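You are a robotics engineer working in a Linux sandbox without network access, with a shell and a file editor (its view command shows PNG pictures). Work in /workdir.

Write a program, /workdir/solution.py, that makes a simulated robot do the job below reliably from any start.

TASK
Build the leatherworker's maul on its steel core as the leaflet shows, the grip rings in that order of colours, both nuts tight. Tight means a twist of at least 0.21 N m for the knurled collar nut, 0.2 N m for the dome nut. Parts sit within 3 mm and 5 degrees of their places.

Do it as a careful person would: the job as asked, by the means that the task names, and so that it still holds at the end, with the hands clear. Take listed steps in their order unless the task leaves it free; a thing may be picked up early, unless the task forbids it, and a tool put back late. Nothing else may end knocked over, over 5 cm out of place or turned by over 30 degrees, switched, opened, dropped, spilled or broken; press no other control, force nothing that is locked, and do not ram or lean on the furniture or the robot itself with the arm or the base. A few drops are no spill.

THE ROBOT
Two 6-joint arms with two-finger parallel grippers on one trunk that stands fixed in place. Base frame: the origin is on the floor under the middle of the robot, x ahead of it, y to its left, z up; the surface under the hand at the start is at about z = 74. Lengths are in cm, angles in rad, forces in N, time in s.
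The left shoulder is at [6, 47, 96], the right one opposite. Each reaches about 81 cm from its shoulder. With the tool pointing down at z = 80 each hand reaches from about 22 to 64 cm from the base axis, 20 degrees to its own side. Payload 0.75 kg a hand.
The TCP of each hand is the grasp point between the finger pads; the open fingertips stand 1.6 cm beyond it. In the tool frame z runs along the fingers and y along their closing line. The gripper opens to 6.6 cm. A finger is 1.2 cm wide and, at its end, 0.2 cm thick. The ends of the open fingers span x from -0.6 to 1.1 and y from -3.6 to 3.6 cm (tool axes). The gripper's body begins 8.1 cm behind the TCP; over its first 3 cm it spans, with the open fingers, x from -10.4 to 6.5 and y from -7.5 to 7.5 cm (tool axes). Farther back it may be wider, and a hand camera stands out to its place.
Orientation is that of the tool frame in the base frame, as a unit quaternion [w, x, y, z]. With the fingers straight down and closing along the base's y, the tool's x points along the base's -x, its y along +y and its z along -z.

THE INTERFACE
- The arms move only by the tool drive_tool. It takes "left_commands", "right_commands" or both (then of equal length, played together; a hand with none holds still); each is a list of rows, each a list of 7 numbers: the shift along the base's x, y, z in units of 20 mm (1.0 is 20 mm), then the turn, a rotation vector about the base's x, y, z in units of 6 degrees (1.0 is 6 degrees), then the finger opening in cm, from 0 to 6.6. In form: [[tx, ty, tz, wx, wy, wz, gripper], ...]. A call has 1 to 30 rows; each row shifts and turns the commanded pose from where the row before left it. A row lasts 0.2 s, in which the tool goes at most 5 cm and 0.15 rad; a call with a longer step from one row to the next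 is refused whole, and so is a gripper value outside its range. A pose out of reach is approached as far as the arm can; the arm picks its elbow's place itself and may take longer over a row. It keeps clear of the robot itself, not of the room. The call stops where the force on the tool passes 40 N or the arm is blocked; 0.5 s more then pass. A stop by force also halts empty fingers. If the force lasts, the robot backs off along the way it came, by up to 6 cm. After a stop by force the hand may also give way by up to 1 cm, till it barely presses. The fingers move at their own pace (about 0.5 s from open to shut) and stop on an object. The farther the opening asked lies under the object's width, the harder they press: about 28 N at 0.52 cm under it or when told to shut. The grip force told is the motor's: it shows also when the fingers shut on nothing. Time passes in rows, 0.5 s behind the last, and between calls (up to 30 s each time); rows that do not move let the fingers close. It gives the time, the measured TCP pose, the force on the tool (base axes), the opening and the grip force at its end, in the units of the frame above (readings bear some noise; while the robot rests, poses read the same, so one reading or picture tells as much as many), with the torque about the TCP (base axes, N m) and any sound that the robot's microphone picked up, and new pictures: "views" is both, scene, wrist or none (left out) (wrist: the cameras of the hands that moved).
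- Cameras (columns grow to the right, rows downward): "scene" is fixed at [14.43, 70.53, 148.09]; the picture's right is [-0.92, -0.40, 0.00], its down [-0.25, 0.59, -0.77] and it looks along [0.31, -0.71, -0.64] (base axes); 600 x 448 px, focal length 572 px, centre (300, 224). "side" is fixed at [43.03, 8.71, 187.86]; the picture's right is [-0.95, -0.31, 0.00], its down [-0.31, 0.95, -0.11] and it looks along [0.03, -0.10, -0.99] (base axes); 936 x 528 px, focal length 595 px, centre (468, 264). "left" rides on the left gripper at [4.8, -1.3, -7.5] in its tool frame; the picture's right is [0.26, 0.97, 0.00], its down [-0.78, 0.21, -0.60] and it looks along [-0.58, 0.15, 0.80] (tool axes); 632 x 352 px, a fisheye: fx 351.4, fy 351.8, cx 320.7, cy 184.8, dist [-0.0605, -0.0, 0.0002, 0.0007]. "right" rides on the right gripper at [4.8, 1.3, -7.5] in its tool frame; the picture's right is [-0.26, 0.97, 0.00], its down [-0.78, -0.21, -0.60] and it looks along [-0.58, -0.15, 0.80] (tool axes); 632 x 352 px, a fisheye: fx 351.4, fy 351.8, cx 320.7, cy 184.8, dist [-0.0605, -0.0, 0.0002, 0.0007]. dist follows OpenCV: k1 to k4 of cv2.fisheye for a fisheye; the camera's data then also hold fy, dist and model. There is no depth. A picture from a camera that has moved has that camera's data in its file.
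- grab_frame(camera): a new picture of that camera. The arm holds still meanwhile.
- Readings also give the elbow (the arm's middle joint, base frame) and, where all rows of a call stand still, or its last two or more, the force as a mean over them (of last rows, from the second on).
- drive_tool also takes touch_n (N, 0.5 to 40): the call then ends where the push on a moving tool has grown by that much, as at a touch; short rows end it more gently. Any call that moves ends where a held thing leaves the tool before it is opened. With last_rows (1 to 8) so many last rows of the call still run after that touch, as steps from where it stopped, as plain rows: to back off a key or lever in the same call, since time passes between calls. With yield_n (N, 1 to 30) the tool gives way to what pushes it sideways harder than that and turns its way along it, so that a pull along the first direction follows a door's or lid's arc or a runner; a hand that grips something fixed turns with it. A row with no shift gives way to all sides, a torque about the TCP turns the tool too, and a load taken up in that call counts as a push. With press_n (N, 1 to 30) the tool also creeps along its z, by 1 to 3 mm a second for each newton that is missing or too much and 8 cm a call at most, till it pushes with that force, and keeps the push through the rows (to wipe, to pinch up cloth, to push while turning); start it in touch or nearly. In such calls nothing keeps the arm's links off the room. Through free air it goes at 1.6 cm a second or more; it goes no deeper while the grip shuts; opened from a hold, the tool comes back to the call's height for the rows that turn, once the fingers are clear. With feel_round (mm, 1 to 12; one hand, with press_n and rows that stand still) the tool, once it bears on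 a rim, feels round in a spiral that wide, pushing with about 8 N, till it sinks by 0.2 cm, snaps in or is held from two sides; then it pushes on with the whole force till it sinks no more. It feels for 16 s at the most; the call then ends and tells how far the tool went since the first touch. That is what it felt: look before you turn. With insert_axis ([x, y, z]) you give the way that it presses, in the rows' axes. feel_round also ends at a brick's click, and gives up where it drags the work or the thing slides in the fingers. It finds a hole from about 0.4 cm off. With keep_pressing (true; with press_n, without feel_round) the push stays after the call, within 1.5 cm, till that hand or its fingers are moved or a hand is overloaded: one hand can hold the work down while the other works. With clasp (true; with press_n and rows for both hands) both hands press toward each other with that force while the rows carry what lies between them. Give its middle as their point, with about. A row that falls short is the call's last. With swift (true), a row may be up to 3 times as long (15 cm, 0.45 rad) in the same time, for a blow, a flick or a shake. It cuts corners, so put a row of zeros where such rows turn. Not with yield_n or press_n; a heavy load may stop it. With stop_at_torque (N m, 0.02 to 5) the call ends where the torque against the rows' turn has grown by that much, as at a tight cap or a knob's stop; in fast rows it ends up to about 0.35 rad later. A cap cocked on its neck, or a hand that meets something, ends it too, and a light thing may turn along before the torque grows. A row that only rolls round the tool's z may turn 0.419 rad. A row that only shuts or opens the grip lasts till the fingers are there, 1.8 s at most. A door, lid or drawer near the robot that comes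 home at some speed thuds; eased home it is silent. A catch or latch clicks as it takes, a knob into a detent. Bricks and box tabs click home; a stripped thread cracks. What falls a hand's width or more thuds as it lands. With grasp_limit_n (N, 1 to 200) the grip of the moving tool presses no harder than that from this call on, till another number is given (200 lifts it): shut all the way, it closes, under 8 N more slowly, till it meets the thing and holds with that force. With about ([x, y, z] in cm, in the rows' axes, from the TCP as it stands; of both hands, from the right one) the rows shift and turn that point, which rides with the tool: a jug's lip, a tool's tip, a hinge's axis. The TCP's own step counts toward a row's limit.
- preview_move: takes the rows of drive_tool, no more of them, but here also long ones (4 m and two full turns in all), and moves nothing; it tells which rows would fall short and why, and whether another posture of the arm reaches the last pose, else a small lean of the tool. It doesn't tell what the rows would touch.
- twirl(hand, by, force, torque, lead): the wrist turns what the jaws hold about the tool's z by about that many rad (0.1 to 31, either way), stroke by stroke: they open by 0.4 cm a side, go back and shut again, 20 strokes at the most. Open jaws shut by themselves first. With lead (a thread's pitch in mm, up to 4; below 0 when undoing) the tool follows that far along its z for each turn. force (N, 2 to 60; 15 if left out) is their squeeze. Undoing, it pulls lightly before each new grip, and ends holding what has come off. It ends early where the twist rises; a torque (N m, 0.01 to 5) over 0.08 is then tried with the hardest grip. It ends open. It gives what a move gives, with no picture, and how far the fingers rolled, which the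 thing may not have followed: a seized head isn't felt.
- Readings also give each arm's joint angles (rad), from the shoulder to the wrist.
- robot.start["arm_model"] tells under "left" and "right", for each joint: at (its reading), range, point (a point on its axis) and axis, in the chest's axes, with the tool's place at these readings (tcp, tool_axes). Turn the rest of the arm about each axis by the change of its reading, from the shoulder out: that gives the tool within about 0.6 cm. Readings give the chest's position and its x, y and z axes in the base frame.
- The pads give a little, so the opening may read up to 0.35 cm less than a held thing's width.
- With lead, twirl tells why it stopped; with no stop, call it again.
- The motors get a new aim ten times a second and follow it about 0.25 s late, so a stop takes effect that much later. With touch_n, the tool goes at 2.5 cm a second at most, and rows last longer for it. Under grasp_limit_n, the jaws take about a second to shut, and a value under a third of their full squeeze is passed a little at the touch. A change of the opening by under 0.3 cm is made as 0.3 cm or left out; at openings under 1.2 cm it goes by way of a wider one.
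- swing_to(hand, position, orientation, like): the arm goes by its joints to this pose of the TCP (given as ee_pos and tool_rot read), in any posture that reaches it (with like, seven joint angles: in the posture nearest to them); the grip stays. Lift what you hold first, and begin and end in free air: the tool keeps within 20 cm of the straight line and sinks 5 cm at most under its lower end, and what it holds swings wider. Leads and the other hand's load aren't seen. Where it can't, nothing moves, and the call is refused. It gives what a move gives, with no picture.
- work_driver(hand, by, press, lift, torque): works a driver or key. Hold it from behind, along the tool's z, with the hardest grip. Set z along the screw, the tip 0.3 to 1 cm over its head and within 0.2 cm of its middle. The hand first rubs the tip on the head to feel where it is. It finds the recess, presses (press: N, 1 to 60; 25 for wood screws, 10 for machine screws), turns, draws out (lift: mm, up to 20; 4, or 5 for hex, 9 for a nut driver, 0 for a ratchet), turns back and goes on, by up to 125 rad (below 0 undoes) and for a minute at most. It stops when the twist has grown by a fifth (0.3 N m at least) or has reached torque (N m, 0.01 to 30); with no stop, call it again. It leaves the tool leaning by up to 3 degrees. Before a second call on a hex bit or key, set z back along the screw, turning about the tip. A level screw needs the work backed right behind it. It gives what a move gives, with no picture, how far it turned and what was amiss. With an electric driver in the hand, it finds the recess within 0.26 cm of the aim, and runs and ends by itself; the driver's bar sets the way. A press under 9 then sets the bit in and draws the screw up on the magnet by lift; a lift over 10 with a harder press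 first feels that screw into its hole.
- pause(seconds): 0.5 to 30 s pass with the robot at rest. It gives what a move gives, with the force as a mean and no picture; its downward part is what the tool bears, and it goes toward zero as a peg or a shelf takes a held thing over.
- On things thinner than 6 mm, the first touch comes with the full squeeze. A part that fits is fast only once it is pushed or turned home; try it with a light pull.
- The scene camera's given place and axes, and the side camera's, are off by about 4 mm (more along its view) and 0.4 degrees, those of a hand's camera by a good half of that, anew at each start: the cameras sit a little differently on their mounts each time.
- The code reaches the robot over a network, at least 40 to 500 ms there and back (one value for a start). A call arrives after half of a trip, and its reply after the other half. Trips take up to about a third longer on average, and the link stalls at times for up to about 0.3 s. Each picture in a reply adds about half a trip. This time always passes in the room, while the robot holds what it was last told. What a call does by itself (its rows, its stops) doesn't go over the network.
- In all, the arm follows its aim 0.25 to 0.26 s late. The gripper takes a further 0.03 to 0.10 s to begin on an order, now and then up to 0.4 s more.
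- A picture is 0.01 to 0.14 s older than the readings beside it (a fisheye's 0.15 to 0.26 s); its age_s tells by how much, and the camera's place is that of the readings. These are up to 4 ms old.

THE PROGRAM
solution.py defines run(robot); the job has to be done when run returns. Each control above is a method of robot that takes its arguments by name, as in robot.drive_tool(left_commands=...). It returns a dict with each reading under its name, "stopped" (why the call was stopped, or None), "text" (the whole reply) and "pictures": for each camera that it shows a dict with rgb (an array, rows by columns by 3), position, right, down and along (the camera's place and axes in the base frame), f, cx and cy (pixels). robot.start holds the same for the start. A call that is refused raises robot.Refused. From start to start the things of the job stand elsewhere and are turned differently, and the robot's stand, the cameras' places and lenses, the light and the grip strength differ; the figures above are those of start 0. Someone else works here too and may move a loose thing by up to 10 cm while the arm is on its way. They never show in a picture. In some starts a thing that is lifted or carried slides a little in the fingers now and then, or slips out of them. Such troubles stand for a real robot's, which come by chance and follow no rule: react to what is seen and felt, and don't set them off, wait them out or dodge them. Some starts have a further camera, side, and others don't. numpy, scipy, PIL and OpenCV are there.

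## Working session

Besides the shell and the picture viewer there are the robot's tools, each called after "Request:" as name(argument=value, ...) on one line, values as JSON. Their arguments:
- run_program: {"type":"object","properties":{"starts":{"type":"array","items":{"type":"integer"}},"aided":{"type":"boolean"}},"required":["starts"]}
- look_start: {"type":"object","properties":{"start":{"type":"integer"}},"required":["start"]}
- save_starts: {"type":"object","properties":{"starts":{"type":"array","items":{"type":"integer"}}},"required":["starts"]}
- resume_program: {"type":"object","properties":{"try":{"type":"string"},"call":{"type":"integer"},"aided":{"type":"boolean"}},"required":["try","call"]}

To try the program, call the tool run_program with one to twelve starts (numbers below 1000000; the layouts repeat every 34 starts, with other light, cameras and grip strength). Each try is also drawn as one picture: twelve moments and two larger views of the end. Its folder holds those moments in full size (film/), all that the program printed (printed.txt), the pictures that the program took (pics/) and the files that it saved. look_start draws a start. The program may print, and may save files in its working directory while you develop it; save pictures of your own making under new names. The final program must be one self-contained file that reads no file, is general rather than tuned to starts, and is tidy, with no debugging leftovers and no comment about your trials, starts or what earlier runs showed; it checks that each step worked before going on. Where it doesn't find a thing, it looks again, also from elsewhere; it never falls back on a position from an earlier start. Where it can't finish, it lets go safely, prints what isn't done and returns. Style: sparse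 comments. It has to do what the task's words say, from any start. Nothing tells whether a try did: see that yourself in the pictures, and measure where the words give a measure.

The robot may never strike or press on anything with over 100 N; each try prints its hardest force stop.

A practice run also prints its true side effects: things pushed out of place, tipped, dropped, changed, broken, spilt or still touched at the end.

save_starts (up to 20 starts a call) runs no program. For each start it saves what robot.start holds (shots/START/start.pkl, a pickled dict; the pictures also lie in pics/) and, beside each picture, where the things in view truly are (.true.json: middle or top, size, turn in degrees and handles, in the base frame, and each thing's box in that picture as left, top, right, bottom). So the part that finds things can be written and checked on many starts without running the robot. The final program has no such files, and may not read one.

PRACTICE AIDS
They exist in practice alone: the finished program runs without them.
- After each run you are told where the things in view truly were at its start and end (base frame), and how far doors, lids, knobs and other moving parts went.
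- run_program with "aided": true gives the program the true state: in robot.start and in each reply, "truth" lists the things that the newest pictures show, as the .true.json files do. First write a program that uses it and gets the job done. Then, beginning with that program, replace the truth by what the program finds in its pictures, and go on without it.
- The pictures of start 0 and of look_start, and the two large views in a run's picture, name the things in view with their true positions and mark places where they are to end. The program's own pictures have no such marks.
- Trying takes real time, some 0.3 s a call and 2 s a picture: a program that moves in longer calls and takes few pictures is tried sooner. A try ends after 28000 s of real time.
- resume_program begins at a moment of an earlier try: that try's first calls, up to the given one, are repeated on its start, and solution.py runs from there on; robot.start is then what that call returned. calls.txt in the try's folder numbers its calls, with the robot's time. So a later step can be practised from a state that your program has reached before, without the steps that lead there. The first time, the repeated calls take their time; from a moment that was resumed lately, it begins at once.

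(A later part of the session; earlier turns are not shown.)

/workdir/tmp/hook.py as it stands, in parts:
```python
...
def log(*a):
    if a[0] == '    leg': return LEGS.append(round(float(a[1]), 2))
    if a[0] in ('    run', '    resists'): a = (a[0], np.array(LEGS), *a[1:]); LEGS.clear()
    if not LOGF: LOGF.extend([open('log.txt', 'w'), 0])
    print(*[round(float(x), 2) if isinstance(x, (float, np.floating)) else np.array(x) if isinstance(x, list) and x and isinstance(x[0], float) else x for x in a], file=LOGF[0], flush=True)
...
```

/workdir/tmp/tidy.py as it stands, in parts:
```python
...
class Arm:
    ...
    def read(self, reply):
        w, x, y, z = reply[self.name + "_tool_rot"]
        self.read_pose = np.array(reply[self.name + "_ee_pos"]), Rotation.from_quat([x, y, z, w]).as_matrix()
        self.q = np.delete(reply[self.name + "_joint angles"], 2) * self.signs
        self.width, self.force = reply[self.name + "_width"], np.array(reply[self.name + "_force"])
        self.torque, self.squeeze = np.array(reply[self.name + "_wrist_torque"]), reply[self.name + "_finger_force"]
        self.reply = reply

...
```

```bash
cd /workdir; cat > tmp/t25.py <<'E'
import glob,re,numpy as np,sys
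for f in sorted(glob.glob('/workdir/runs/033_*/log.txt')):
    segs=open(f).read().split('\nsweep')[1:]
    for seg,name in zip(segs,'CD'):
        seg=seg.split('\nfetch')[0];seq=[];legs=0;slow=[];last=None
        for l in seg.split('\n'):
            if l.startswith('      T '):
                T=eval(l[l.index('[(')-0:]);n=[t for t in T if t[0]=='nut']
                if n:
                    y=n[0][3]
                    if last is not None: seq.append((legs,len(slow),int(((last-y)+60)%360-60),n[0][1][2],n[0][2]))
                    last=y;legs=0
            if l.startswith(('    run','    resists')): legs+=len(l[l.index('[')+1:l.index(']')].split())
            if l.startswith('    slow'): slow.append(np.array(l[l.index('[')+1:l.index(']')].split(),float).mean());slip=l.split(']')[2].split()[0]
        print(f.split('/')[-2][4:],name,'slip',slip,'felt %.2f'%np.median(slow),seq[-5:])
E
python3 tmp/t25.py
```

```text
start100 C slip 0.28 felt 0.23 [(6, 0, 119, 84.5, 0), (6, 0, 120, 84.4, 0), (6, 0, 121, 84.4, 0), (6, 0, 119, 84.3, 0), (1, 9, 18, 84.3, 0)]
start100 D slip 0.23 felt 0.15 [(6, 0, 134, 97.0, 0), (6, 0, 134, 96.9, 0), (6, 0, 133, 96.9, 0), (6, 0, 137, 96.8, 0), (5, 10, 146, 96.8, 0)]
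start12 C slip 0.22 felt 0.11 [(7, 0, 148, 84.6, 0), (7, 0, 150, 84.5, 0), (7, 0, 151, 84.4, 0), (7, 0, 148, 84.3, 0), (4, 22, 95, 84.3, 0)]
start12 D slip 0.17 felt 0.10 [(7, 0, 148, 97.0, 0), (7, 0, 147, 96.9, 0), (7, 0, 149, 96.9, 0), (7, 0, 148, 96.8, 0), (1, 15, 31, 96.8, 0)]
start15 C slip 0.28 felt 0.26 [(6, 0, 119, 84.5, 0), (6, 0, 121, 84.4, 0), (6, 0, 119, 84.4, 0), (6, 0, 119, 84.3, 0), (1, 9, 19, 84.3, 0)]
start15 D slip 0.23 felt 0.14 [(6, 0, 135, 97.0, 0), (6, 0, 135, 96.9, 0), (6, 0, 134, 96.9, 0), (6, 0, 133, 96.8, 0), (4, 11, 134, 96.8, 0)]
start207 C slip 0.28 felt 0.25 [(7, 0, 148, 84.5, 0), (7, 0, 149, 84.5, 0), (7, 0, 151, 84.4, 0), (7, 0, 150, 84.3, 0), (3, 9, 83, 84.3, 0)]
start207 D slip 0.23 felt 0.13 [(7, 0, 149, 97.0, 0), (7, 0, 150, 96.9, 0), (7, 0, 148, 96.9, 0), (7, 0, 143, 96.8, 0), (1, 11, 45, 96.8, 0)]
start4 C slip 0.26 felt 0.26 [(6, 0, 120, 84.5, 0), (6, 0, 119, 84.4, 0), (6, 0, 121, 84.4, 0), (6, 0, 120, 84.3, 0), (1, 13, 20, 84.3, 0)]
start4 D slip 0.21 felt 0.16 [(6, 0, 133, 97.0, 0), (6, 0, 134, 96.9, 0), (6, 0, 136, 96.9, 0), (6, 0, 133, 96.8, 0), (4, 10, 155, 96.8, 0)]
start4242 C slip 0.21 felt 0.19 [(6, 0, 120, 84.5, 0), (6, 0, 119, 84.4, 0), (6, 0, 120, 84.4, 0), (6, 0, 119, 84.3, 0), (2, 22, 44, 84.3, 0)]
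start4242 D slip 0.17 felt 0.11 [(6, 0, 120, 97.0, 0), (6, 0, 118, 96.9, 0), (6, 0, 121, 96.9, 0), (6, 0, 119, 96.8, 0), (5, 14, 137, 96.8, 0)]
start5013 C slip 0.28 felt 0.26 [(6, 0, 120, 84.5, 0), (6, 0, 120, 84.4, 0), (6, 0, 120, 84.4, 0), (6, 0, 119, 84.3, 0), (1, 9, 28, 84.4, 2)]
start5013 D slip 0.23 felt 0.16 [(6, 0, 135, 97.0, 0), (6, 0, 134, 96.9, 0), (6, 0, 134, 96.9, 0), (6, 0, 135, 96.8, 0), (4, 9, 130, 96.8, 0)]
start5022 C slip 0.25 felt 0.20 [(6, 0, 119, 84.5, 0), (6, 0, 120, 84.4, 0), (6, 0, 120, 84.4, 0), (6, 0, 117, 84.3, 0), (1, 14, 25, 84.3, 0)]
start5022 D slip 0.2 felt 0.11 [(6, 0, 135, 97.0, 0), (6, 0, 134, 96.9, 0), (6, 0, 134, 96.9, 0), (6, 0, 133, 96.8, 0), (5, 15, 142, 96.8, 0)]
start5032 C slip 0.19 felt 0.14 [(6, 0, 126, 84.5, 0), (6, 0, 126, 84.4, 0), (6, 0, 126, 84.4, 0), (6, 0, 126, 84.3, 0), (1, 22, 16, 84.3, 0)]
start5032 D slip 0.15 felt 0.09 [(6, 0, 135, 97.0, 0), (6, 0, 133, 96.9, 0), (6, 0, 136, 96.9, 0), (6, 0, 133, 96.8, 0), (4, 16, 132, 96.8, 0)]
start5053 C slip 0.28 felt 0.21 [(7, 0, 149, 84.5, 0), (7, 0, 150, 84.4, 0), (7, 0, 150, 84.3, 0), (3, 12, 75, 84.3, 0), (0, 12, 0, 84.3, 0)]
start5053 D slip 0.23 felt 0.14 [(7, 0, 150, 97.0, 0), (7, 0, 152, 96.9, 0), (7, 0, 149, 96.9, 0), (7, 0, 146, 96.8, 0), (1, 11, 43, 96.8, 0)]
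start5093 C slip 0.29 felt 0.26 [(6, 0, 119, 84.5, 0), (6, 0, 121, 84.4, 0), (6, 0, 119, 84.4, 0), (6, 0, 120, 84.3, 0), (1, 9, 19, 84.3, 0)]
start5093 D slip 0.23 felt 0.16 [(6, 0, 135, 97.0, 0), (6, 0, 136, 96.9, 0), (6, 0, 133, 96.9, 0), (6, 0, 135, 96.8, 0), (4, 9, 139, 96.8, 0)]
start8 C slip 0.28 felt 0.23 [(7, 0, 149, 84.5, 0), (7, 0, 151, 84.5, 0), (7, 0, 149, 84.4, 0), (7, 0, 150, 84.3, 0), (3, 9, 78, 84.3, 0)]
start8 D slip 0.23 felt 0.15 [(7, 0, 149, 97.0, 0), (7, 0, 151, 96.9, 0), (7, 0, 149, 96.9, 0), (7, 0, 147, 96.8, 0), (1, 10, 45, 96.8, 0)]
```

```bash
cd /workdir; cat > tmp/t26.py <<'E'
import glob,re,numpy as np,sys
rows=[]
for f in sorted(glob.glob('/workdir/runs/033_*/log.txt')+glob.glob('/workdir/runs/023_*/log.txt')):
    parts=open(f).read().split('\nsweep')
    for i,name in enumerate('CD'):
        if len(parts)<i+2: continue
        seg=parts[i+1].split('\nfetch')[0];pre=parts[i].split('\nfetch')[-1]
        def yaws(seg):
            out=[]
            for l in seg.split('\n'):
                if l.startswith('      T '):
                    T=eval(l[l.index('[('):]);n=[t for t in T if t[0]=='nut'];c=[t for t in T if t[0]=='core']
                    if n: out.append((n[0][3],n[0][1][2],c[0][3] if c else None))
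            return out
        a,b=yaws(pre),yaws(seg)
        slow=[np.array(l[l.index('[')+1:l.index(']')].split(),float).mean() for l in seg.split('\n') if l.startswith('    slow')]
        slip=float([l for l in seg.split('\n') if l.startswith('    slow')][-1].split(']')[2].split()[0])
        y=[t[0] for t in a[-2:]+b];tot=sum((p-q+60)%360-60 for p,q in zip(y,y[1:]))
        rows.append((name,slip,f.split('/')[-2],np.median(slow),len(slow),tot,a[-2:],b[-1]))
for r in sorted(rows,key=lambda r:r[:2]): print(r[0],r[1],r[2],'felt %.2f'%r[3],'n',r[4],'total',r[5],r[6],r[7])
E
python3 tmp/t26.py
```

```text
C 0.19 033_start5032 felt 0.14 n 22 total 2177.0 [(34.0, 85.9, -91.0), (24.0, 85.3, -91.0)] (17.0, 84.3, -92.0)
C 0.21 023_start77 felt 0.24 n 18 total 2180.0 [(-24.0, 85.8, -90.0), (-26.0, 85.3, -90.0)] (-44.0, 84.3, -90.0)
C 0.21 033_start4242 felt 0.19 n 22 total 2195.0 [(-29.0, 85.9, -90.0), (-28.0, 85.3, -90.0)] (-64.0, 84.3, -92.0)
C 0.22 023_start68 felt 0.17 n 17 total 2173.0 [(42.0, 85.9, -90.0), (40.0, 85.3, -90.0)] (29.0, 84.3, -90.0)
C 0.22 023_start89 felt 0.15 n 16 total 2172.0 [(-47.0, 85.9, -90.0), (-47.0, 85.3, -91.0)] (-59.0, 84.3, -92.0)
C 0.22 033_start12 felt 0.11 n 22 total 2182.0 [(39.0, 86.0, -90.0), (44.0, 85.3, -90.0)] (17.0, 84.3, -92.0)
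C 0.23 023_start95 felt 0.18 n 14 total 2174.0 [(59.0, 86.2, -91.0), (58.0, 85.3, -90.0)] (45.0, 84.3, -92.0)
C 0.25 033_start5022 felt 0.20 n 14 total 2175.0 [(106.0, 86.0, -90.0), (106.0, 85.3, -90.0)] (91.0, 84.3, -92.0)
C 0.26 023_start72 felt 0.18 n 10 total 2173.0 [(84.0, 86.0, -90.0), (84.0, 85.3, -90.0)] (71.0, 84.3, -92.0)
C 0.26 033_start4 felt 0.26 n 13 total 2176.0 [(85.0, 85.9, -90.0), (85.0, 85.3, -90.0)] (69.0, 84.3, -92.0)
C 0.28 023_start75 felt 0.31 n 7 total 2172.0 [(-87.0, 85.8, -90.0), (-85.0, 85.3, -91.0)] (-99.0, 84.3, -92.0)
C 0.28 023_start80 felt 0.22 n 8 total 2171.0 [(39.0, 85.9, -90.0), (41.0, 85.3, -90.0)] (28.0, 84.3, -92.0)
C 0.28 023_start84 felt 0.25 n 7 total 2231.0 [(-76.0, 85.8, -90.0), (-76.0, 85.3, -90.0)] (-147.0, 84.3, -92.0)
C 0.28 023_start90 felt 0.23 n 8 total 2174.0 [(35.0, 85.7, -90.0), (35.0, 85.3, -90.0)] (21.0, 84.3, -92.0)
C 0.28 023_start91 felt 0.19 n 7 total 2170.0 [(64.0, 85.7, -90.0), (64.0, 85.3, -91.0)] (54.0, 84.3, -92.0)
C 0.28 023_start94 felt 0.27 n 8 total 2174.0 [(-28.0, 85.9, -90.0), (-28.0, 85.3, -90.0)] (-42.0, 84.3, -91.0)
C 0.28 023_start97 felt 0.30 n 8 total 2173.0 [(32.0, 85.8, -91.0), (32.0, 85.3, -91.0)] (19.0, 84.3, -91.0)
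C 0.28 033_start100 felt 0.23 n 9 total 2176.0 [(74.0, 85.6, -90.0), (74.0, 85.3, -90.0)] (58.0, 84.3, -92.0)
C 0.28 033_start15 felt 0.26 n 9 total 2182.0 [(-129.0, 85.8, -90.0), (-135.0, 85.3, -90.0)] (-151.0, 84.3, -92.0)
C 0.28 033_start207 felt 0.25 n 9 total 2172.0 [(7.0, 85.8, -90.0), (10.0, 85.3, -90.0)] (-5.0, 84.3, -92.0)
C 0.28 033_start5013 felt 0.26 n 9 total 2191.0 [(-113.0, 85.8, -90.0), (-115.0, 85.3, -90.0)] (-144.0, 84.4, -92.0)
C 0.28 033_start5053 felt 0.21 n 12 total 2174.0 [(-36.0, 85.8, -90.0), (-36.0, 85.3, -90.0)] (-50.0, 84.3, -92.0)
C 0.28 033_start8 felt 0.23 n 9 total 2178.0 [(-62.0, 85.8, -90.0), (-66.0, 85.3, -90.0)] (-80.0, 84.3, -92.0)
C 0.29 033_start5093 felt 0.26 n 9 total 2175.0 [(96.0, 86.3, -90.0), (96.0, 85.3, -90.0)] (81.0, 84.3, -92.0)
D 0.15 033_start5032 felt 0.09 n 16 total 2192.0 [(115.0, 97.6, None), (70.0, 97.5, None)] (83.0, 96.8, None)
D 0.17 023_start68 felt 0.11 n 21 total 2198.0 [(68.0, 97.5, None), (24.0, 97.5, None)] (30.0, 96.8, None)
D 0.17 023_start77 felt 0.14 n 15 total 2212.0 [(-122.0, 97.6, None), (164.0, 97.5, None)] (-174.0, 96.8, None)
D 0.17 033_start12 felt 0.10 n 15 total 2190.0 [(-168.0, 97.6, None), (116.0, 97.5, None)] (162.0, 96.8, None)
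D 0.17 033_start4242 felt 0.11 n 14 total 2208.0 [(67.0, 97.6, None), (29.0, 97.5, None)] (19.0, 96.8, None)
D 0.18 023_start89 felt 0.13 n 14 total 2200.0 [(-119.0, 97.6, None), (167.0, 97.5, None)] (-159.0, 96.8, None)
D 0.19 023_start95 felt 0.11 n 14 total 2200.0 [(22.0, 97.6, None), (-23.0, 97.5, None)] (-18.0, 96.8, None)
D 0.2 033_start5022 felt 0.11 n 15 total 2199.0 [(56.0, 97.6, None), (11.0, 97.5, None)] (17.0, 96.8, None)
D 0.21 023_start72 felt 0.10 n 11 total 2201.0 [(-32.0, 97.6, None), (-77.0, 97.5, None)] (-73.0, 96.8, None)
D 0.21 033_start4 felt 0.16 n 10 total 2215.0 [(-31.0, 97.6, None), (-76.0, 97.5, None)] (-86.0, 96.8, None)
D 0.23 023_start75 felt 0.20 n 10 total 2212.0 [(117.0, 97.6, None), (42.0, 97.5, None)] (65.0, 96.8, None)
D 0.23 023_start80 felt 0.16 n 9 total 2208.0 [(-168.0, 97.6, None), (116.0, 97.5, None)] (144.0, 96.8, None)
D 0.23 023_start84 felt 0.14 n 10 total 2204.0 [(68.0, 97.6, None), (16.0, 97.5, None)] (24.0, 96.8, None)
D 0.23 023_start90 felt 0.14 n 10 total 2208.0 [(14.0, 97.6, None), (-31.0, 97.5, None)] (-34.0, 96.8, None)
D 0.23 023_start91 felt 0.13 n 9 total 2216.0 [(-5.0, 97.6, None), (-57.0, 97.5, None)] (-61.0, 96.8, None)
D 0.23 023_start97 felt 0.21 n 9 total 2207.0 [(23.0, 97.6, None), (-29.0, 97.5, None)] (-24.0, 96.8, None)
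D 0.23 033_start100 felt 0.15 n 10 total 2205.0 [(104.0, 97.6, None), (60.0, 97.5, None)] (59.0, 96.8, None)
D 0.23 033_start15 felt 0.14 n 11 total 2211.0 [(-139.0, 97.6, None), (161.0, 97.5, None)] (170.0, 96.8, None)
D 0.23 033_start207 felt 0.13 n 11 total 2204.0 [(169.0, 97.6, None), (95.0, 97.5, None)] (125.0, 96.8, None)
D 0.23 033_start5013 felt 0.16 n 9 total 2211.0 [(-137.0, 97.6, None), (163.0, 97.5, None)] (172.0, 96.8, None)
D 0.23 033_start5053 felt 0.14 n 11 total 2206.0 [(-103.0, 97.6, None), (-178.0, 97.5, None)] (-149.0, 96.8, None)
D 0.23 033_start5093 felt 0.16 n 9 total 2205.0 [(21.0, 97.6, None), (-24.0, 97.5, None)] (-24.0, 96.8, None)
D 0.23 033_start8 felt 0.15 n 10 total 2203.0 [(145.0, 97.6, None), (70.0, 97.5, None)] (102.0, 96.8, None)
```

```bash
cd /workdir; cat tmp/final.py; python3 tmp/final.py tmp/final_try.py; awk 'length>120{print FILENAME":"FNR": "length": "$0}' tmp/final_try.py | cut -c1-175; grep -n "#" tmp/final_try.py; sed -n 1,125p tmp/final_try.py
```

```text
import re,sys,ast
HEAD='''"""Build the leatherworker's maul: head, plate, collar nut, grip rings, pommel and dome nut onto the upright core.

Lengths are in cm and angles in rad, in the base frame.
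"""
'''
out=HEAD
for f in 'kin vis arm world plan job'.split():
    out+=''.join(l for l in open(f'/workdir/src/{f}.py') if not re.match(r'\s+(log|show|keep)\(',l))
ast.parse(out)
open(sys.argv[1] if len(sys.argv)>1 else '/workdir/solution.py','w').write(out)
print(out.count('\n'),'lines; longest',max(map(len,out.split('\n'))))
1879 lines; longest 135
tmp/final_try.py:203: 121:         pale = (light / 0.55 + red / 0.18 > -1) & (light > -0.7) & (abs(red) < 0.14) & (abs(blue) < 0.16) & (green < 0.1)
tmp/final_try.py:229: 121:         cost["black"] = np.where((self.light < -1.5) & (tone[..., 2] < 0.4), np.minimum(cost["black"], 3), cost["black"])
tmp/final_try.py:752: 124:         gate = view.like("pale", line - 2.5 * m) * view.like("pale", line - 5 * m) * (1 - view.like("pale", line + 2.5 * m))
tmp/final_try.py:1002: 125:         self.radii = np.r_[np.where(rod[:, 2] < BOARD + SHANK_TOP, SHANK, ROD) - give, np.zeros(len(self.points) - len(rod))]
tmp/final_try.py:1210: 124:             cost, frame = self.reach(self.builder, room, grip, part.centre, [f for a in self.axes(part) for f in frames(a)])
tmp/final_try.py:1249: 122:         """Where to set down a part held so, that it can go on to its seat, if one is given: the part there, the frame."""
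tmp/final_try.py:1260: 121:                     if not seat or (self.takes(part, seat, without)[0] < EASY if upright else self.lifts(part, without)):
tmp/final_try.py:1305: 123:                 best = max(best, (len(stroke) + tilt, grip, np.array([yaw for yaw, _ in stroke]), stroke[0][1]), key=first)
tmp/final_try.py:1319: 122:     """A nut on the core: how the fingers turn it, the torque of its free run leg by leg, and the strokes it has resisted.
tmp/final_try.py:1477: 123:                 fit, rests = fit_part(views, kind, part.centre, part.axis), self.world.identify(part.centre, views, [kind])
tmp/final_try.py:1515: 123:         for reach, turn in ((9, 0), (36, 0), (36, 0.25), (36, -0.25), (45, 0.5), (45, -0.5))[:2 if kind is DOME else None]:
tmp/final_try.py:1636: 135:         self.go(arm, min(sides, key=lambda q: strain(q) + (0 if q is None else 2 * (q is over) + 0.2 * abs(q - arm.q).max())), still=2)
tmp/final_try.py:1738: 123:         """A long stroke, in legs, since a nut that has stopped would roll out of the fingers. Gives whether it resists."""
145:# log lightness, log red/green, log green/blue against the board's grey: middle and spread
521:        # The robot rounds each shift to 0.1 mm; carry the remainders over, so that short rows add up.
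"""Build the leatherworker's maul: head, plate, collar nut, grip rings, pommel and dome nut onto the upright core.

Lengths are in cm and angles in rad, in the base frame.
"""
from itertools import product, takewhile

import cv2
import numpy as np
from scipy.spatial import ConvexHull
from scipy.spatial.transform import Rotation

UP = np.array([0.0, 0.0, 1.0])
OPEN = 6.6


def unit(v):
    v = np.asarray(v, float)
    return v / max(np.linalg.norm(v), 1e-12)


def rot(v):
    return cv2.Rodrigues(np.asarray(v, float))[0]


def rotvec(R):
    return Rotation.from_matrix(R).as_rotvec()


def rz(a):
    c, s = np.cos(a), np.sin(a)
    return np.array([[c, -s, 0], [s, c, 0], [0, 0, 1.0]])


def ry(a):
    c, s = np.cos(a), np.sin(a)
    return np.array([[c, 0, s], [0, 1.0, 0], [-s, 0, c]])


def tool(yaw, tilt):
    """Tool axes with a level closing line, the fingers leaning by tilt toward the heading yaw."""
    return rz(yaw) @ ry(np.pi - tilt)


def wrap(a):
    return (a + np.pi) % (2 * np.pi) - np.pi


UPPER, ELBOW_OFFSET, FOREARM, HAND = 30.0, 6.0, 30.0, 20.0
LOW = np.array([-3.05, -1.81, 0.035, -3.05, -1.83, -3.05])
HIGH = np.array([3.05, 1.22, 3.10, 3.05, 2.19, 3.05])


def fk(shoulder, q):
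    """TCP and tool axes; q is in the right arm's sense of turning."""
    A = rz(q[0]) @ ry(q[1])
    B = A @ ry(q[2])
    R = B @ rz(q[3]) @ ry(q[4]) @ rz(q[5])
    return shoulder + A @ [ELBOW_OFFSET, 0, UPPER] + B[:, 2] * FOREARM + R[:, 2] * HAND, R


def ik(shoulder, p, R, near=None):
    w = p - R[:, 2] * HAND - shoulder
    r, d, a = np.hypot(w[0], w[1]), np.linalg.norm(w), np.hypot(UPPER, ELBOW_OFFSET)
    c = (d * d - a * a - FOREARM ** 2) / (2 * a * FOREARM)
    if abs(c) >= 1:
        return None
    bend, crook = np.arccos(c), np.arctan2(ELBOW_OFFSET, UPPER)
    q0 = np.arctan2(w[1], w[0])
    q1 = np.arctan2(r, w[2]) - np.arctan2(FOREARM * np.sin(bend), a + FOREARM * c) - crook
    q2 = bend + crook
    M = (rz(q0) @ ry(q1 + q2)).T @ R
    q4 = np.arccos(np.clip(M[2, 2], -1, 1))
    q3, q5 = np.arctan2(M[1, 2], M[0, 2]), np.arctan2(M[2, 1], -M[2, 0])
    both = [np.array([q0, q1, q2, q3, q4, q5]),
            np.array([q0, q1, q2, wrap(q3 + np.pi), -q4, wrap(q5 + np.pi)])]
    return min(both, key=lambda q: abs(q[3] - (0 if near is None else near[3])))


class Cam:
    def __init__(self, pic, R=None, c=None):
        self.pic = pic
        self.R = np.c_[pic["right"], pic["down"], pic["along"]] if R is None else R
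        if R is None:
            u, _, vt = np.linalg.svd(self.R)
            self.R = u @ vt
        self.c = np.array(pic["position"], float) if c is None else c
        self.k = pic["dist"] if pic.get("model") == "fisheye" else None
        self.f = np.array([pic["f"], pic.get("fy", pic["f"])])
        self.o = np.array([pic["cx"], pic["cy"]])

    def bent(self, t):
        t2 = t * t
        return t * (1 + t2 * (self.k[0] + t2 * (self.k[1] + t2 * (self.k[2] + t2 * self.k[3]))))

    def project(self, P):
        q = (np.asarray(P, float) - self.c) @ self.R
        if self.k is None:
            return self.o + self.f * q[..., :2] / np.maximum(q[..., 2:], 1e-3)
        r = np.maximum(np.hypot(q[..., 0], q[..., 1]), 1e-9)
        return self.o + self.f * q[..., :2] * (self.bent(np.arctan2(r, q[..., 2])) / r)[..., None]

    def ray(self, uv):
        m = (np.asarray(uv, float) - self.o) / self.f
        r = np.maximum(np.linalg.norm(m, axis=-1, keepdims=True), 1e-9)
        if self.k is None:
            t = np.arctan(r)
        else:
            t = r.copy()
            for _ in range(6):
                t += r - self.bent(t)
        return np.concatenate([m / r * np.sin(t), np.cos(t)], axis=-1) @ self.R.T

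    def on_level(self, uv, z):
        d = self.ray(uv)
        return self.c + d * ((z - self.c[2]) / d[..., 2:])


def drum(radius, height, bevel):
    h = height / 2
    return [(radius - bevel, -h), (radius, bevel - h), (radius, h - bevel), (radius - bevel, h)]


class Kind:
    """A round part: its rims (radius, height over its middle), its bore and its colour."""
```

```bash
cd /workdir; cat src/plan.py; sed -n 296,318p src/job.py
```

```text
def first(entry):
    return entry[0]


def solid(points):
    points = np.array(points, float)
    return points, np.unique(ConvexHull(points).equations.round(6), axis=0)


def box(*spans):
    return solid([(x, y, z) for x in spans[0] for y in spans[1] for z in spans[2]])


TIP, EASY = (-0.3, 1.0), 3.3
FINGER = solid([(x, y, z) for z, xs, thick in ((1.6, TIP, 0.25), (-4.5, (-2.9, 2.9), 2.3), (-7.5, (-2.9, 2.9), 2.3))
                for x in xs for y in (0, thick)])
BODY = [box((-2.7, 2.3), (-7.5, 7.5), (-9.8, -7.4)), box((-3.8, 2), (-2.2, 2.2), (-13.4, -9)),
        box((-3.5, 3), (-3, 3), (-23, -13.4)), box((-10.6, -3.7), (-2.5, 2.5), (-13.6, -9.4)),
        box((2, 6.4), (-2.4, 2.4), (-9.4, -6.7))]


def shell(kind, centre, axis):
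    """Points on a part's surface."""
    u, v = across(axis)
    circle = np.outer(np.cos(ANGLES[::3]), u) + np.outer(np.sin(ANGLES[::3]), v)
    heights = np.linspace(-kind.half, kind.half, 2 + int(kind.half))
    rings = [kind.radius * circle + h * axis for h in heights] + [0.5 * kind.radius * circle[::2] + kind.half * axis]
    return centre + np.vstack(rings)


class Room:
    """What the hand has to stay clear of. The bare core, which has play in its socket, may be brushed by give."""

    def __init__(self, world, without=None, give=0.0):
        self.world = world
        core = world.core
        rod = core.points(np.outer(np.arange(0.5, CORE_TOP, 0.5), UP))
        socket = core.x[:3] + np.c_[3.8 * np.cos(ANGLES[::2]), 3.8 * np.sin(ANGLES[::2]), np.full(24, 0.7)]
        rim = world.board.points(board_rim(1.0)[0])
        parts = [shell(p.kind, p.centre, p.axis) for p in world.parts + world.stack if p is not without]
        self.points = np.vstack([rod, socket, rim, *parts])
        self.radii = np.r_[np.where(rod[:, 2] < BOARD + SHANK_TOP, SHANK, ROD) - give, np.zeros(len(self.points) - len(rod))]

    def gap(self, arm, q, width, held=None, floor=0.0):
        """The least distance of the hand, the forearm and a held part; floor is added to that from the table."""
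        p, R = arm.forward(q)
        near = np.linalg.norm(self.points - p, axis=1) < 28
        local, radii = (self.points[near] - p) @ R, self.radii[near]
        jaw = np.c_[local[:, 0], abs(local[:, 1]) - width / 2, local[:, 2]]
        pieces = BODY + ([held] if held else [])
        gaps = [(local @ planes[:, :3].T + planes[:, 3]).max(1) for _, planes in pieces]
        gaps.append((jaw @ FINGER[1][:, :3].T + FINGER[1][:, 3]).max(1))
        gap = (np.min(gaps, 0) - radii).min(initial=9)
        wrist = p - HAND * R[:, 2]
        back = -(rz(q[0]) @ ry(q[1] + q[2]))[:, 2]
        d = self.points[:45] - wrist
        gap = min(gap, np.linalg.norm(d - np.outer(np.clip(d @ back, 0, FOREARM), back), axis=1).min() - 4)
        tips = FINGER[0] + [0, width / 2, 0]
        P = p + np.vstack([tips, tips * [1, -1, 1]] + [corners for corners, _ in pieces]) @ R.T
        return min(gap, (P[:, 2] - self.world.surface(P)).min() + floor, self.world.within(P).min())

    def passable(self, arm, path, width, held, margin):
        for a, b in zip(path, path[1:]):
            count = int(max(abs(b - a)[:3].max() * 50, abs(b - a)[3:].max() * 16)) + 2
            if any(self.gap(arm, q, width, held) < margin for q in np.linspace(a, b, count)):
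                return False
        return True

    def link(self, arm, start, goal, width, held):
        """Joint positions that lead to the goal: straight, else over raised or drawn-back places; or None."""
        def aside(q, height, back):
            p, R = arm.forward(q)
            p = np.r_[p[:2] - back * unit(p[:2] - arm.shoulder[:2]), max(p[2] + 1, height)]
            return arm.solve(p, R, q)
        least = min(self.gap(arm, q, width, held) for q in (start, goal))
        ways = [[]]
        for back, height in product((0, 6, 14), (85, 92, 102, 106)):
            up, down = aside(start, height, back), aside(goal, height, back)
            ways += [[up], [down], [up, down], [aside(start, 85, 0), up, down, aside(goal, 85, 0)]]
        ways = [[start, *way, goal] for way in ways if all(q is not None for q in way)]
        ways.sort(key=lambda way: abs(np.diff(way, axis=0) * [2, 2, 2, 1, 1, 1]).max(1).sum() + 0.05 * len(way))
        for margin, way in product((2.0, 1.0, 0.4), ways):
            if self.passable(arm, way, width, held, min(margin, least - 0.1 / margin)):
                return way[1:]
        return None

    def roam(self, arm, start, goal, width, held):
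        """Joint positions that lead to the goal over random postures near the two ends' own; or None."""
        rng, trees = np.random.default_rng(0), ([[start]], [[goal]])
        low, high = np.maximum(np.minimum(start, goal) - 0.4, LOW), np.minimum(np.maximum(start, goal) + 0.4, HIGH)
        margin = min(1.2, *(self.gap(arm, q, width, held) - 0.1 for q in (start, goal)))
        for k in range(800):
            own, other, aim = trees[k % 2], trees[1 - k % 2], rng.uniform(low, high)
            way = min(own, key=lambda way: np.linalg.norm(way[-1] - aim))
            q = way[-1] + 0.4 * (aim - way[-1])
            if self.gap(arm, q, width, held) > margin + 0.3 and self.passable(arm, [way[-1], q], width, held, margin):
                own.append(way + [q])
                rest = min(other, key=lambda way: np.linalg.norm(way[-1] - q))
                if self.passable(arm, [q, rest[-1]], width, held, margin):
                    return (own[-1] + rest[::-1])[::-1 if k % 2 else 1][1:]
        return None

    def escape(self, arm, q, width, held):
        """Small steps from a narrow place up into the open."""
        steps = np.array(list(product((-1, 0, 1), repeat=4))) @ np.diag([0.01, 0.015, 0.025, 0, 0.03, 0])[[0, 1, 2, 4]]
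        path = [q]
        while len(path) < 40 and self.gap(arm, path[-1], width, held) < 2:
            near = [q for q in path[-1] + steps if (q > LOW).all() and (q < HIGH).all() and q[2] > 0.45]
            path.append(max(near + path[-1:], key=lambda q: self.gap(arm, q, width, held) + 0.2 * arm.forward(q)[0][2]))
        return path

    def route(self, arm, goal, width, held=None):
        out, into = [arm.q], [goal]
        for find in (self.link, self.link, self.roam):
            way = find(arm, out[-1], into[-1], width, held)
            if way:
                return out[1:] + way + into[-2::-1]
            out, into = (self.escape(arm, q, width, held) for q in (arm.q, goal))
        raise Mishap(f"the {arm.name} arm finds no free way")


def strain(q):
    """How awkward a posture is: near the wrist's dead point, a joint's end or full stretch."""
    if q is None:
        return np.inf
    slack = np.minimum(q - LOW, HIGH - q).min()
    return 6 * max(0, 0.3 - abs(q[4])) + 6 * max(0, 0.2 - slack) + 3 * max(0, 0.75 - q[2]) + 0.05 * q[3] ** 2


def align(a, b):
    """The least turn that takes direction a to b."""
    c = np.cross(a, b)
    return rot(unit(c) * np.arctan2(np.linalg.norm(c), a @ b))


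def frames(axis, step=10):
    """Frames round an axis, as columns: heading, closing line, axis. The first has a level closing line."""
    level = unit(np.cross(axis, [1.0, 0, 0] if abs(axis[2]) > 0.99 else -UP))
    return [np.c_[np.cross(level, axis), level, axis] @ rz(a) for a in np.radians(np.arange(0, 360, step))]


class Grip:
    """A part between the fingers: its middle and axis in the tool's frame.

    The tool leans by tilt against the part's axis, and the fingers' leading corner lies by the axis, near the
    part's far face. Past a quarter turn they come from below, and end where a dome begins. With aside (1 or -1)
    the part lies by one finger of the wide open hand, which draws it to the middle as it shuts.
    """

    def __init__(self, kind, tilt, depth=0.0, aside=0):
        self.kind, self.tilt, self.R = kind, tilt, tool(0, tilt)
        corners = np.array([[x, 0, 1.6] for x in TIP]) @ self.R.T
        share = np.clip(0.5 + np.tan(tilt), 0, 1)
        bite = {HEAD: 3.6, DOME: 0.16}.get(kind, 0.22)
        rise = bite - kind.half - corners[:, 2].min() if np.cos(tilt) > 0 else 0.1 - corners[:, 2].max()
        self.axis, self.width, self.score = self.R[2], OPEN if aside else min(2 * kind.radius + 1.2, OPEN), 0.45
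        off = aside * (OPEN / 2 - kind.radius - 0.45)
        self.centre = -np.array([depth - corners[:, 0] @ [1 - share, share], off, rise]) @ self.R

    def solid(self):
        return solid(shell(self.kind, self.centre, self.axis)[::2])

    def on(self, centre, frame):
        """The tool's pose with the part at this middle, in this frame."""
        R = frame @ self.R
        R = align(R @ self.axis, frame[:, 2]) @ R
        return centre - R @ self.centre, R


class Planner:
    """Chooses grips, places and postures."""

    def __init__(self, world, arms):
        self.world, self.arms = world, arms
        self.builder = min(arms, key=lambda arm: np.linalg.norm(arm.shoulder - world.core.x[:3]))
        self.bearing = np.arctan2(*(world.core.x[:2] - self.builder.shoulder[:2])[::-1])

    def on_core(self, grip, foot, yaw):
        """The tool's pose with the part's foot so high up the core."""
        core = self.world.core
        return grip.on(core.points((foot + grip.kind.half) * UP), rot(core.x[3:]) @ rz(self.bearing + yaw))

    def yaw_of(self, arm):
        along = arm.pose()[1][:, 2]
        return wrap(np.arctan2(along[1], along[0]) - self.bearing)

    def stances(self, arm, P, distances):
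        """Joints from which the hand's camera sees a place between the open fingers: cost, joints, camera's place."""
        room, found = Room(self.world), []
        bearing = np.arctan2(*(P[:2] - arm.shoulder[:2])[::-1])
        sight, eye = unit([-0.42, 0.1 * arm.side, 0.9]), np.array([4.8, -1.3 * arm.side, -7.5])
        tall = room.points[room.points[:, 2] > P[2] + 1]
        for distance in distances:
            for tilt in np.radians([-25, -10, 5, 20, 35]):
                for off in np.radians([0, -25, 25, -55, 55]):
                    R = tool(bearing + off, tilt)
                    camera = P - R @ sight * distance
                    q = arm.solve(camera - R @ eye, R)
                    if strain(q) < 1.5 and room.gap(arm, q, OPEN) > 1.5:
                        hidden = np.linalg.norm(np.linspace(camera, P, 25)[:-5, None] - tall, axis=2).min(initial=9)
                        found.append((strain(q) + distance / 10 + max(0, 2.5 - hidden), q, camera))
        return found

    def reach(self, arm, room, grip, centre, turns):
        """The cheapest of these frames in which the hand can come down on a part, as cost and frame."""
        ways = []
        for frame in turns:
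            p, R = grip.on(centre, frame)
            q = arm.solve(p, R) if R[2, 2] < -0.3 else None
            over = None if q is None else arm.solve(p + 3.5 * UP, R, q)
            if over is not None:
                cost = strain(q) + strain(over) + 4 * abs(R[2, 1]) + 0.15 * abs(q[3]) + 0.1 * q[5] ** 2
                ways.append((cost, frame, q, over))
        best = (np.inf, None)
        for cost, frame, q, over in sorted(ways, key=first):
            if cost < best[0]:
                gap = min(room.gap(arm, k, grip.width, floor=0.75) for k in (q, over))
                if gap > 0:
                    best = min(best, (cost + 2 * max(0, 0.95 - gap) + 15 * max(0, 0.45 - gap), frame), key=first)
        return best

    def heading(self, grip, room, seat):
        """The cheapest heading with which a part held so goes from over the tip down to its seat, and the cost."""
        arm, best = self.builder, (np.inf, None)
        for yaw in np.radians([0, -10, 10, -20, 20, -30, 30, -40, 40, -50, 50, -60, 60]):
            cost, q = 0.3 * yaw ** 2, None
            for foot in np.linspace(CORE_TOP + 1.5, seat, 6):
                before, q = q, arm.solve(*self.on_core(grip, foot, yaw), q)
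                cost += strain(q) / 2
                if q is None or cost > best[0]:
                    break
                cost += 0 if before is None else 0.3 * abs(q - before).max()
            else:
                gap = room.gap(arm, q, grip.width, floor=1)
                if gap > 0.05:
                    best = min(best, (cost + 3 * max(0, 0.6 - gap), yaw), key=first)
        return best

    def axes(self, part):
        """The directions that may count as a part's up."""
        return [part.axis] if part.kind is DOME else [part.axis, -part.axis]

    def takes(self, part, seat, without=None):
        """The cheapest way for the builder to take a part straight to the core: cost, grip, frame."""
        room, best = Room(self.world, without or part), (np.inf, None, None)
        if part.kind is DOME and part.axis[2] < 0.97:
            return best
        for tilt in np.radians([60, 65] if part.kind is HEAD else [30, 35, 40, 45, 50, 60, 70, 80]):
            grip = Grip(part.kind, tilt)
            cost, frame = self.reach(self.builder, room, grip, part.centre, [f for a in self.axes(part) for f in frames(a)])
            if cost < best[0]:
                best = min(best, (cost + self.heading(grip, room, seat)[0] + tilt, grip, frame), key=first)
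        return best

    def lifts(self, part, without=None, fine=False, give=0.0):
        """Ways for either arm to take a part in order to stand it up; a part on its head goes on its side first."""
        room, ways = Room(self.world, without or part, give), []
        turns = [f for a in self.axes(part) for f in frames(a, 3 if fine else 10)]
        if max(a[2] for a in self.axes(part)) < -0.4:
            tilts = [130, 135, 140, -130, -135, -140]
        elif abs(part.axis[2]) < 0.4:
            tilts = [40, 45, 50, -40, -45]
        else:
            tilts = np.arange(-47.5, 56, 2.5) if fine else [0, 15, 30, 40, 50, -20, -40]
        for arm, tilt in product(self.arms, np.radians(tilts)):
            deepest = np.clip(0.45 / np.tan(1.22 - abs(tilt)), 0, 1.2)
            for depth, aside in product((0, deepest), (-1, 0, 1)) if fine else [(0, 0)]:
                grip = Grip(part.kind, tilt, depth * np.sign(tilt), aside)
                cost, frame = self.reach(arm, room, grip, part.centre, turns)
                if frame is not None:
                    cost += 0.3 * (arm is not self.builder) + 0.5 * abs(tilt - 0.3) + 0.5 * abs(aside) + depth
                    ways.append((cost, arm, grip, frame))
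        return ways

    def spots(self, kind, room, near):
        """Free, flat places before the builder, best first."""
        core = self.world.core.x[:3]
        P = grid(27, 56, core[1] - 32, core[1] + 24, 0, 2.0).reshape(-1, 3)
        P[:, 2] = self.world.surface(P)
        others = room.points[room.points[:, 2] > BOARD + 0.05]
        free = np.linalg.norm(P[:, None, :2] - others[:, :2], axis=2).min(1) - kind.radius
        cost = 0.5 * np.maximum(0, 6 - free) + 0.03 * np.linalg.norm(P - near, axis=1)
        cost += 0.1 * np.maximum(0, abs(np.linalg.norm((P - self.builder.shoulder)[:, :2], axis=1) - 50) - 8)
        cost += 0.2 * np.maximum(0, 14 - np.linalg.norm(P - core, axis=1))
        good = (free > 2) & (abs(self.world.off_board(P)) > kind.radius + 2)
        return P[good][np.argsort(cost[good])]

    def puts(self, arm, grip, seat, without=None):
        """Where to set down a part held so, that it can go on to its seat, if one is given: the part there, the frame."""
        room, kind, upright = Room(self.world, without), grip.kind, np.cos(grip.tilt) > 0
        turns = frames(UP) if upright else [f @ ry(a) for f in frames(UP) for a in (np.pi / 2, -np.pi / 2)]
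        tried = []
        for P in self.spots(kind, room, without.centre if without else arm.pose()[0]):
            if len(tried) < 30 and all(np.linalg.norm(P - other) > 3 for other in tried):
                tried.append(P)
                centre = P + UP * (kind.half if upright else kind.radius)
                cost, frame = self.reach(arm, room, grip, centre, turns)
                if cost < (3 if seat else np.inf):
                    part = Fit(kind, centre, frame[:, 2])
                    if not seat or (self.takes(part, seat, without)[0] < EASY if upright else self.lifts(part, without)):
                        return part, frame
        return None

    def step(self, part, seat, direct=True, keen=None):
        """The next move with a part: cost, arm, grip, frame, and whether it goes straight to the core.

        The keen arm, which has just looked at the part, is preferred.
        """
        bias = {arm: float(keen not in (None, arm)) for arm in self.arms}
        cost, grip, frame = self.takes(part, seat) if direct else (np.inf, None, None)
        best = cost + bias[self.builder], grip and self.builder, grip, frame, True
        for fine, give, limit in ((False, 0, EASY), (True, 0, 2 * EASY), (True, 0.6, 10 * EASY)):
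            ways = self.lifts(part, fine=fine, give=give) if best[0] > limit else []
            for cost, arm, grip, frame in sorted(ways, key=lambda way: way[0] + bias[way[1]])[:8]:
                if cost + bias[arm] + EASY - 0.5 < best[0] and self.puts(arm, grip, seat, part):
                    best = cost + bias[arm] + EASY, arm, grip, frame, False
                    break
        return best

    def arc(self, grip, foot, yaws, near=None, pitch=0.0):
        """Joint positions that carry the fingers round a nut on the core, as far as the arm can follow."""
        path = []
        for yaw in yaws:
            near = self.builder.solve(*self.on_core(grip, foot + pitch * (yaw - yaws[0]) / (2 * np.pi), yaw), near)
            if near is None:
                break
            path.append(near)
        return path

    def sweep(self, kind, foot, seat):
        """The grip and the headings, clockwise, that give a nut's longest clear stroke, and the first posture."""
        arm, room, best = self.builder, Room(self.world), (0, None, [], None)
        for tilt in np.radians(np.arange(25, 81, 5)):
            grip, halves = Grip(kind, tilt, 0.43 * np.sin(tilt)), []
            for way in (1, -1):
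                yaws, half = way * np.radians(np.arange(0, 76, 7.5)), []
                for yaw, high, low in zip(yaws, self.arc(grip, foot, yaws), self.arc(grip, seat, yaws)):
                    jump = abs(low - half[-1][1]).max() if half else 0
                    if max(strain(high), strain(low)) > 0.5 or jump > 0.42 or room.gap(arm, low, grip.width) < 0.02:
                        break
                    half.append((yaw, low))
                halves.append(half)
            stroke = halves[0][::-1] + halves[1][1:]
            if len(stroke) >= 5:
                best = max(best, (len(stroke) + tilt, grip, np.array([yaw for yaw, _ in stroke]), stroke[0][1]), key=first)
        if not best[1]:
            raise Trouble(f"there is no room to turn the {kind.name}")
        return best[1:]
                raise Mishap(f"no hand can get at the {kind.name}")
            self.set_down(arm)
        raise Mishap(f"the {kind.name} doesn't come to lie well")

    def make_room(self, again):
        """Move away first what the growing maul would put out of reach."""
        world = self.world
        if again:
            self.search()
        for part in [part for part in world.parts if np.linalg.norm(part.centre - world.core.x[:3]) < 16]:
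            loose, count = world.parts, len(ORDER) - 1 - ORDER[::-1].index(part.kind)
            world.parts = [other for other in loose if other.kind in ORDER[count:]]
            world.build_up(ORDER[:count])
            later = self.planner.step(part, world.seat)[0]
            world.parts = loose
            world.build_up([])
            if count and later > 2 * EASY and self.planner.step(part, self.seat_of(part.kind), False)[0] < later - 1:
                arm = self.take([part], False)[0]
                if arm:
                    self.set_down(arm)

    def sight_tip(self, views):
        """The core has some play in its socket: find anew how it leans."""
```

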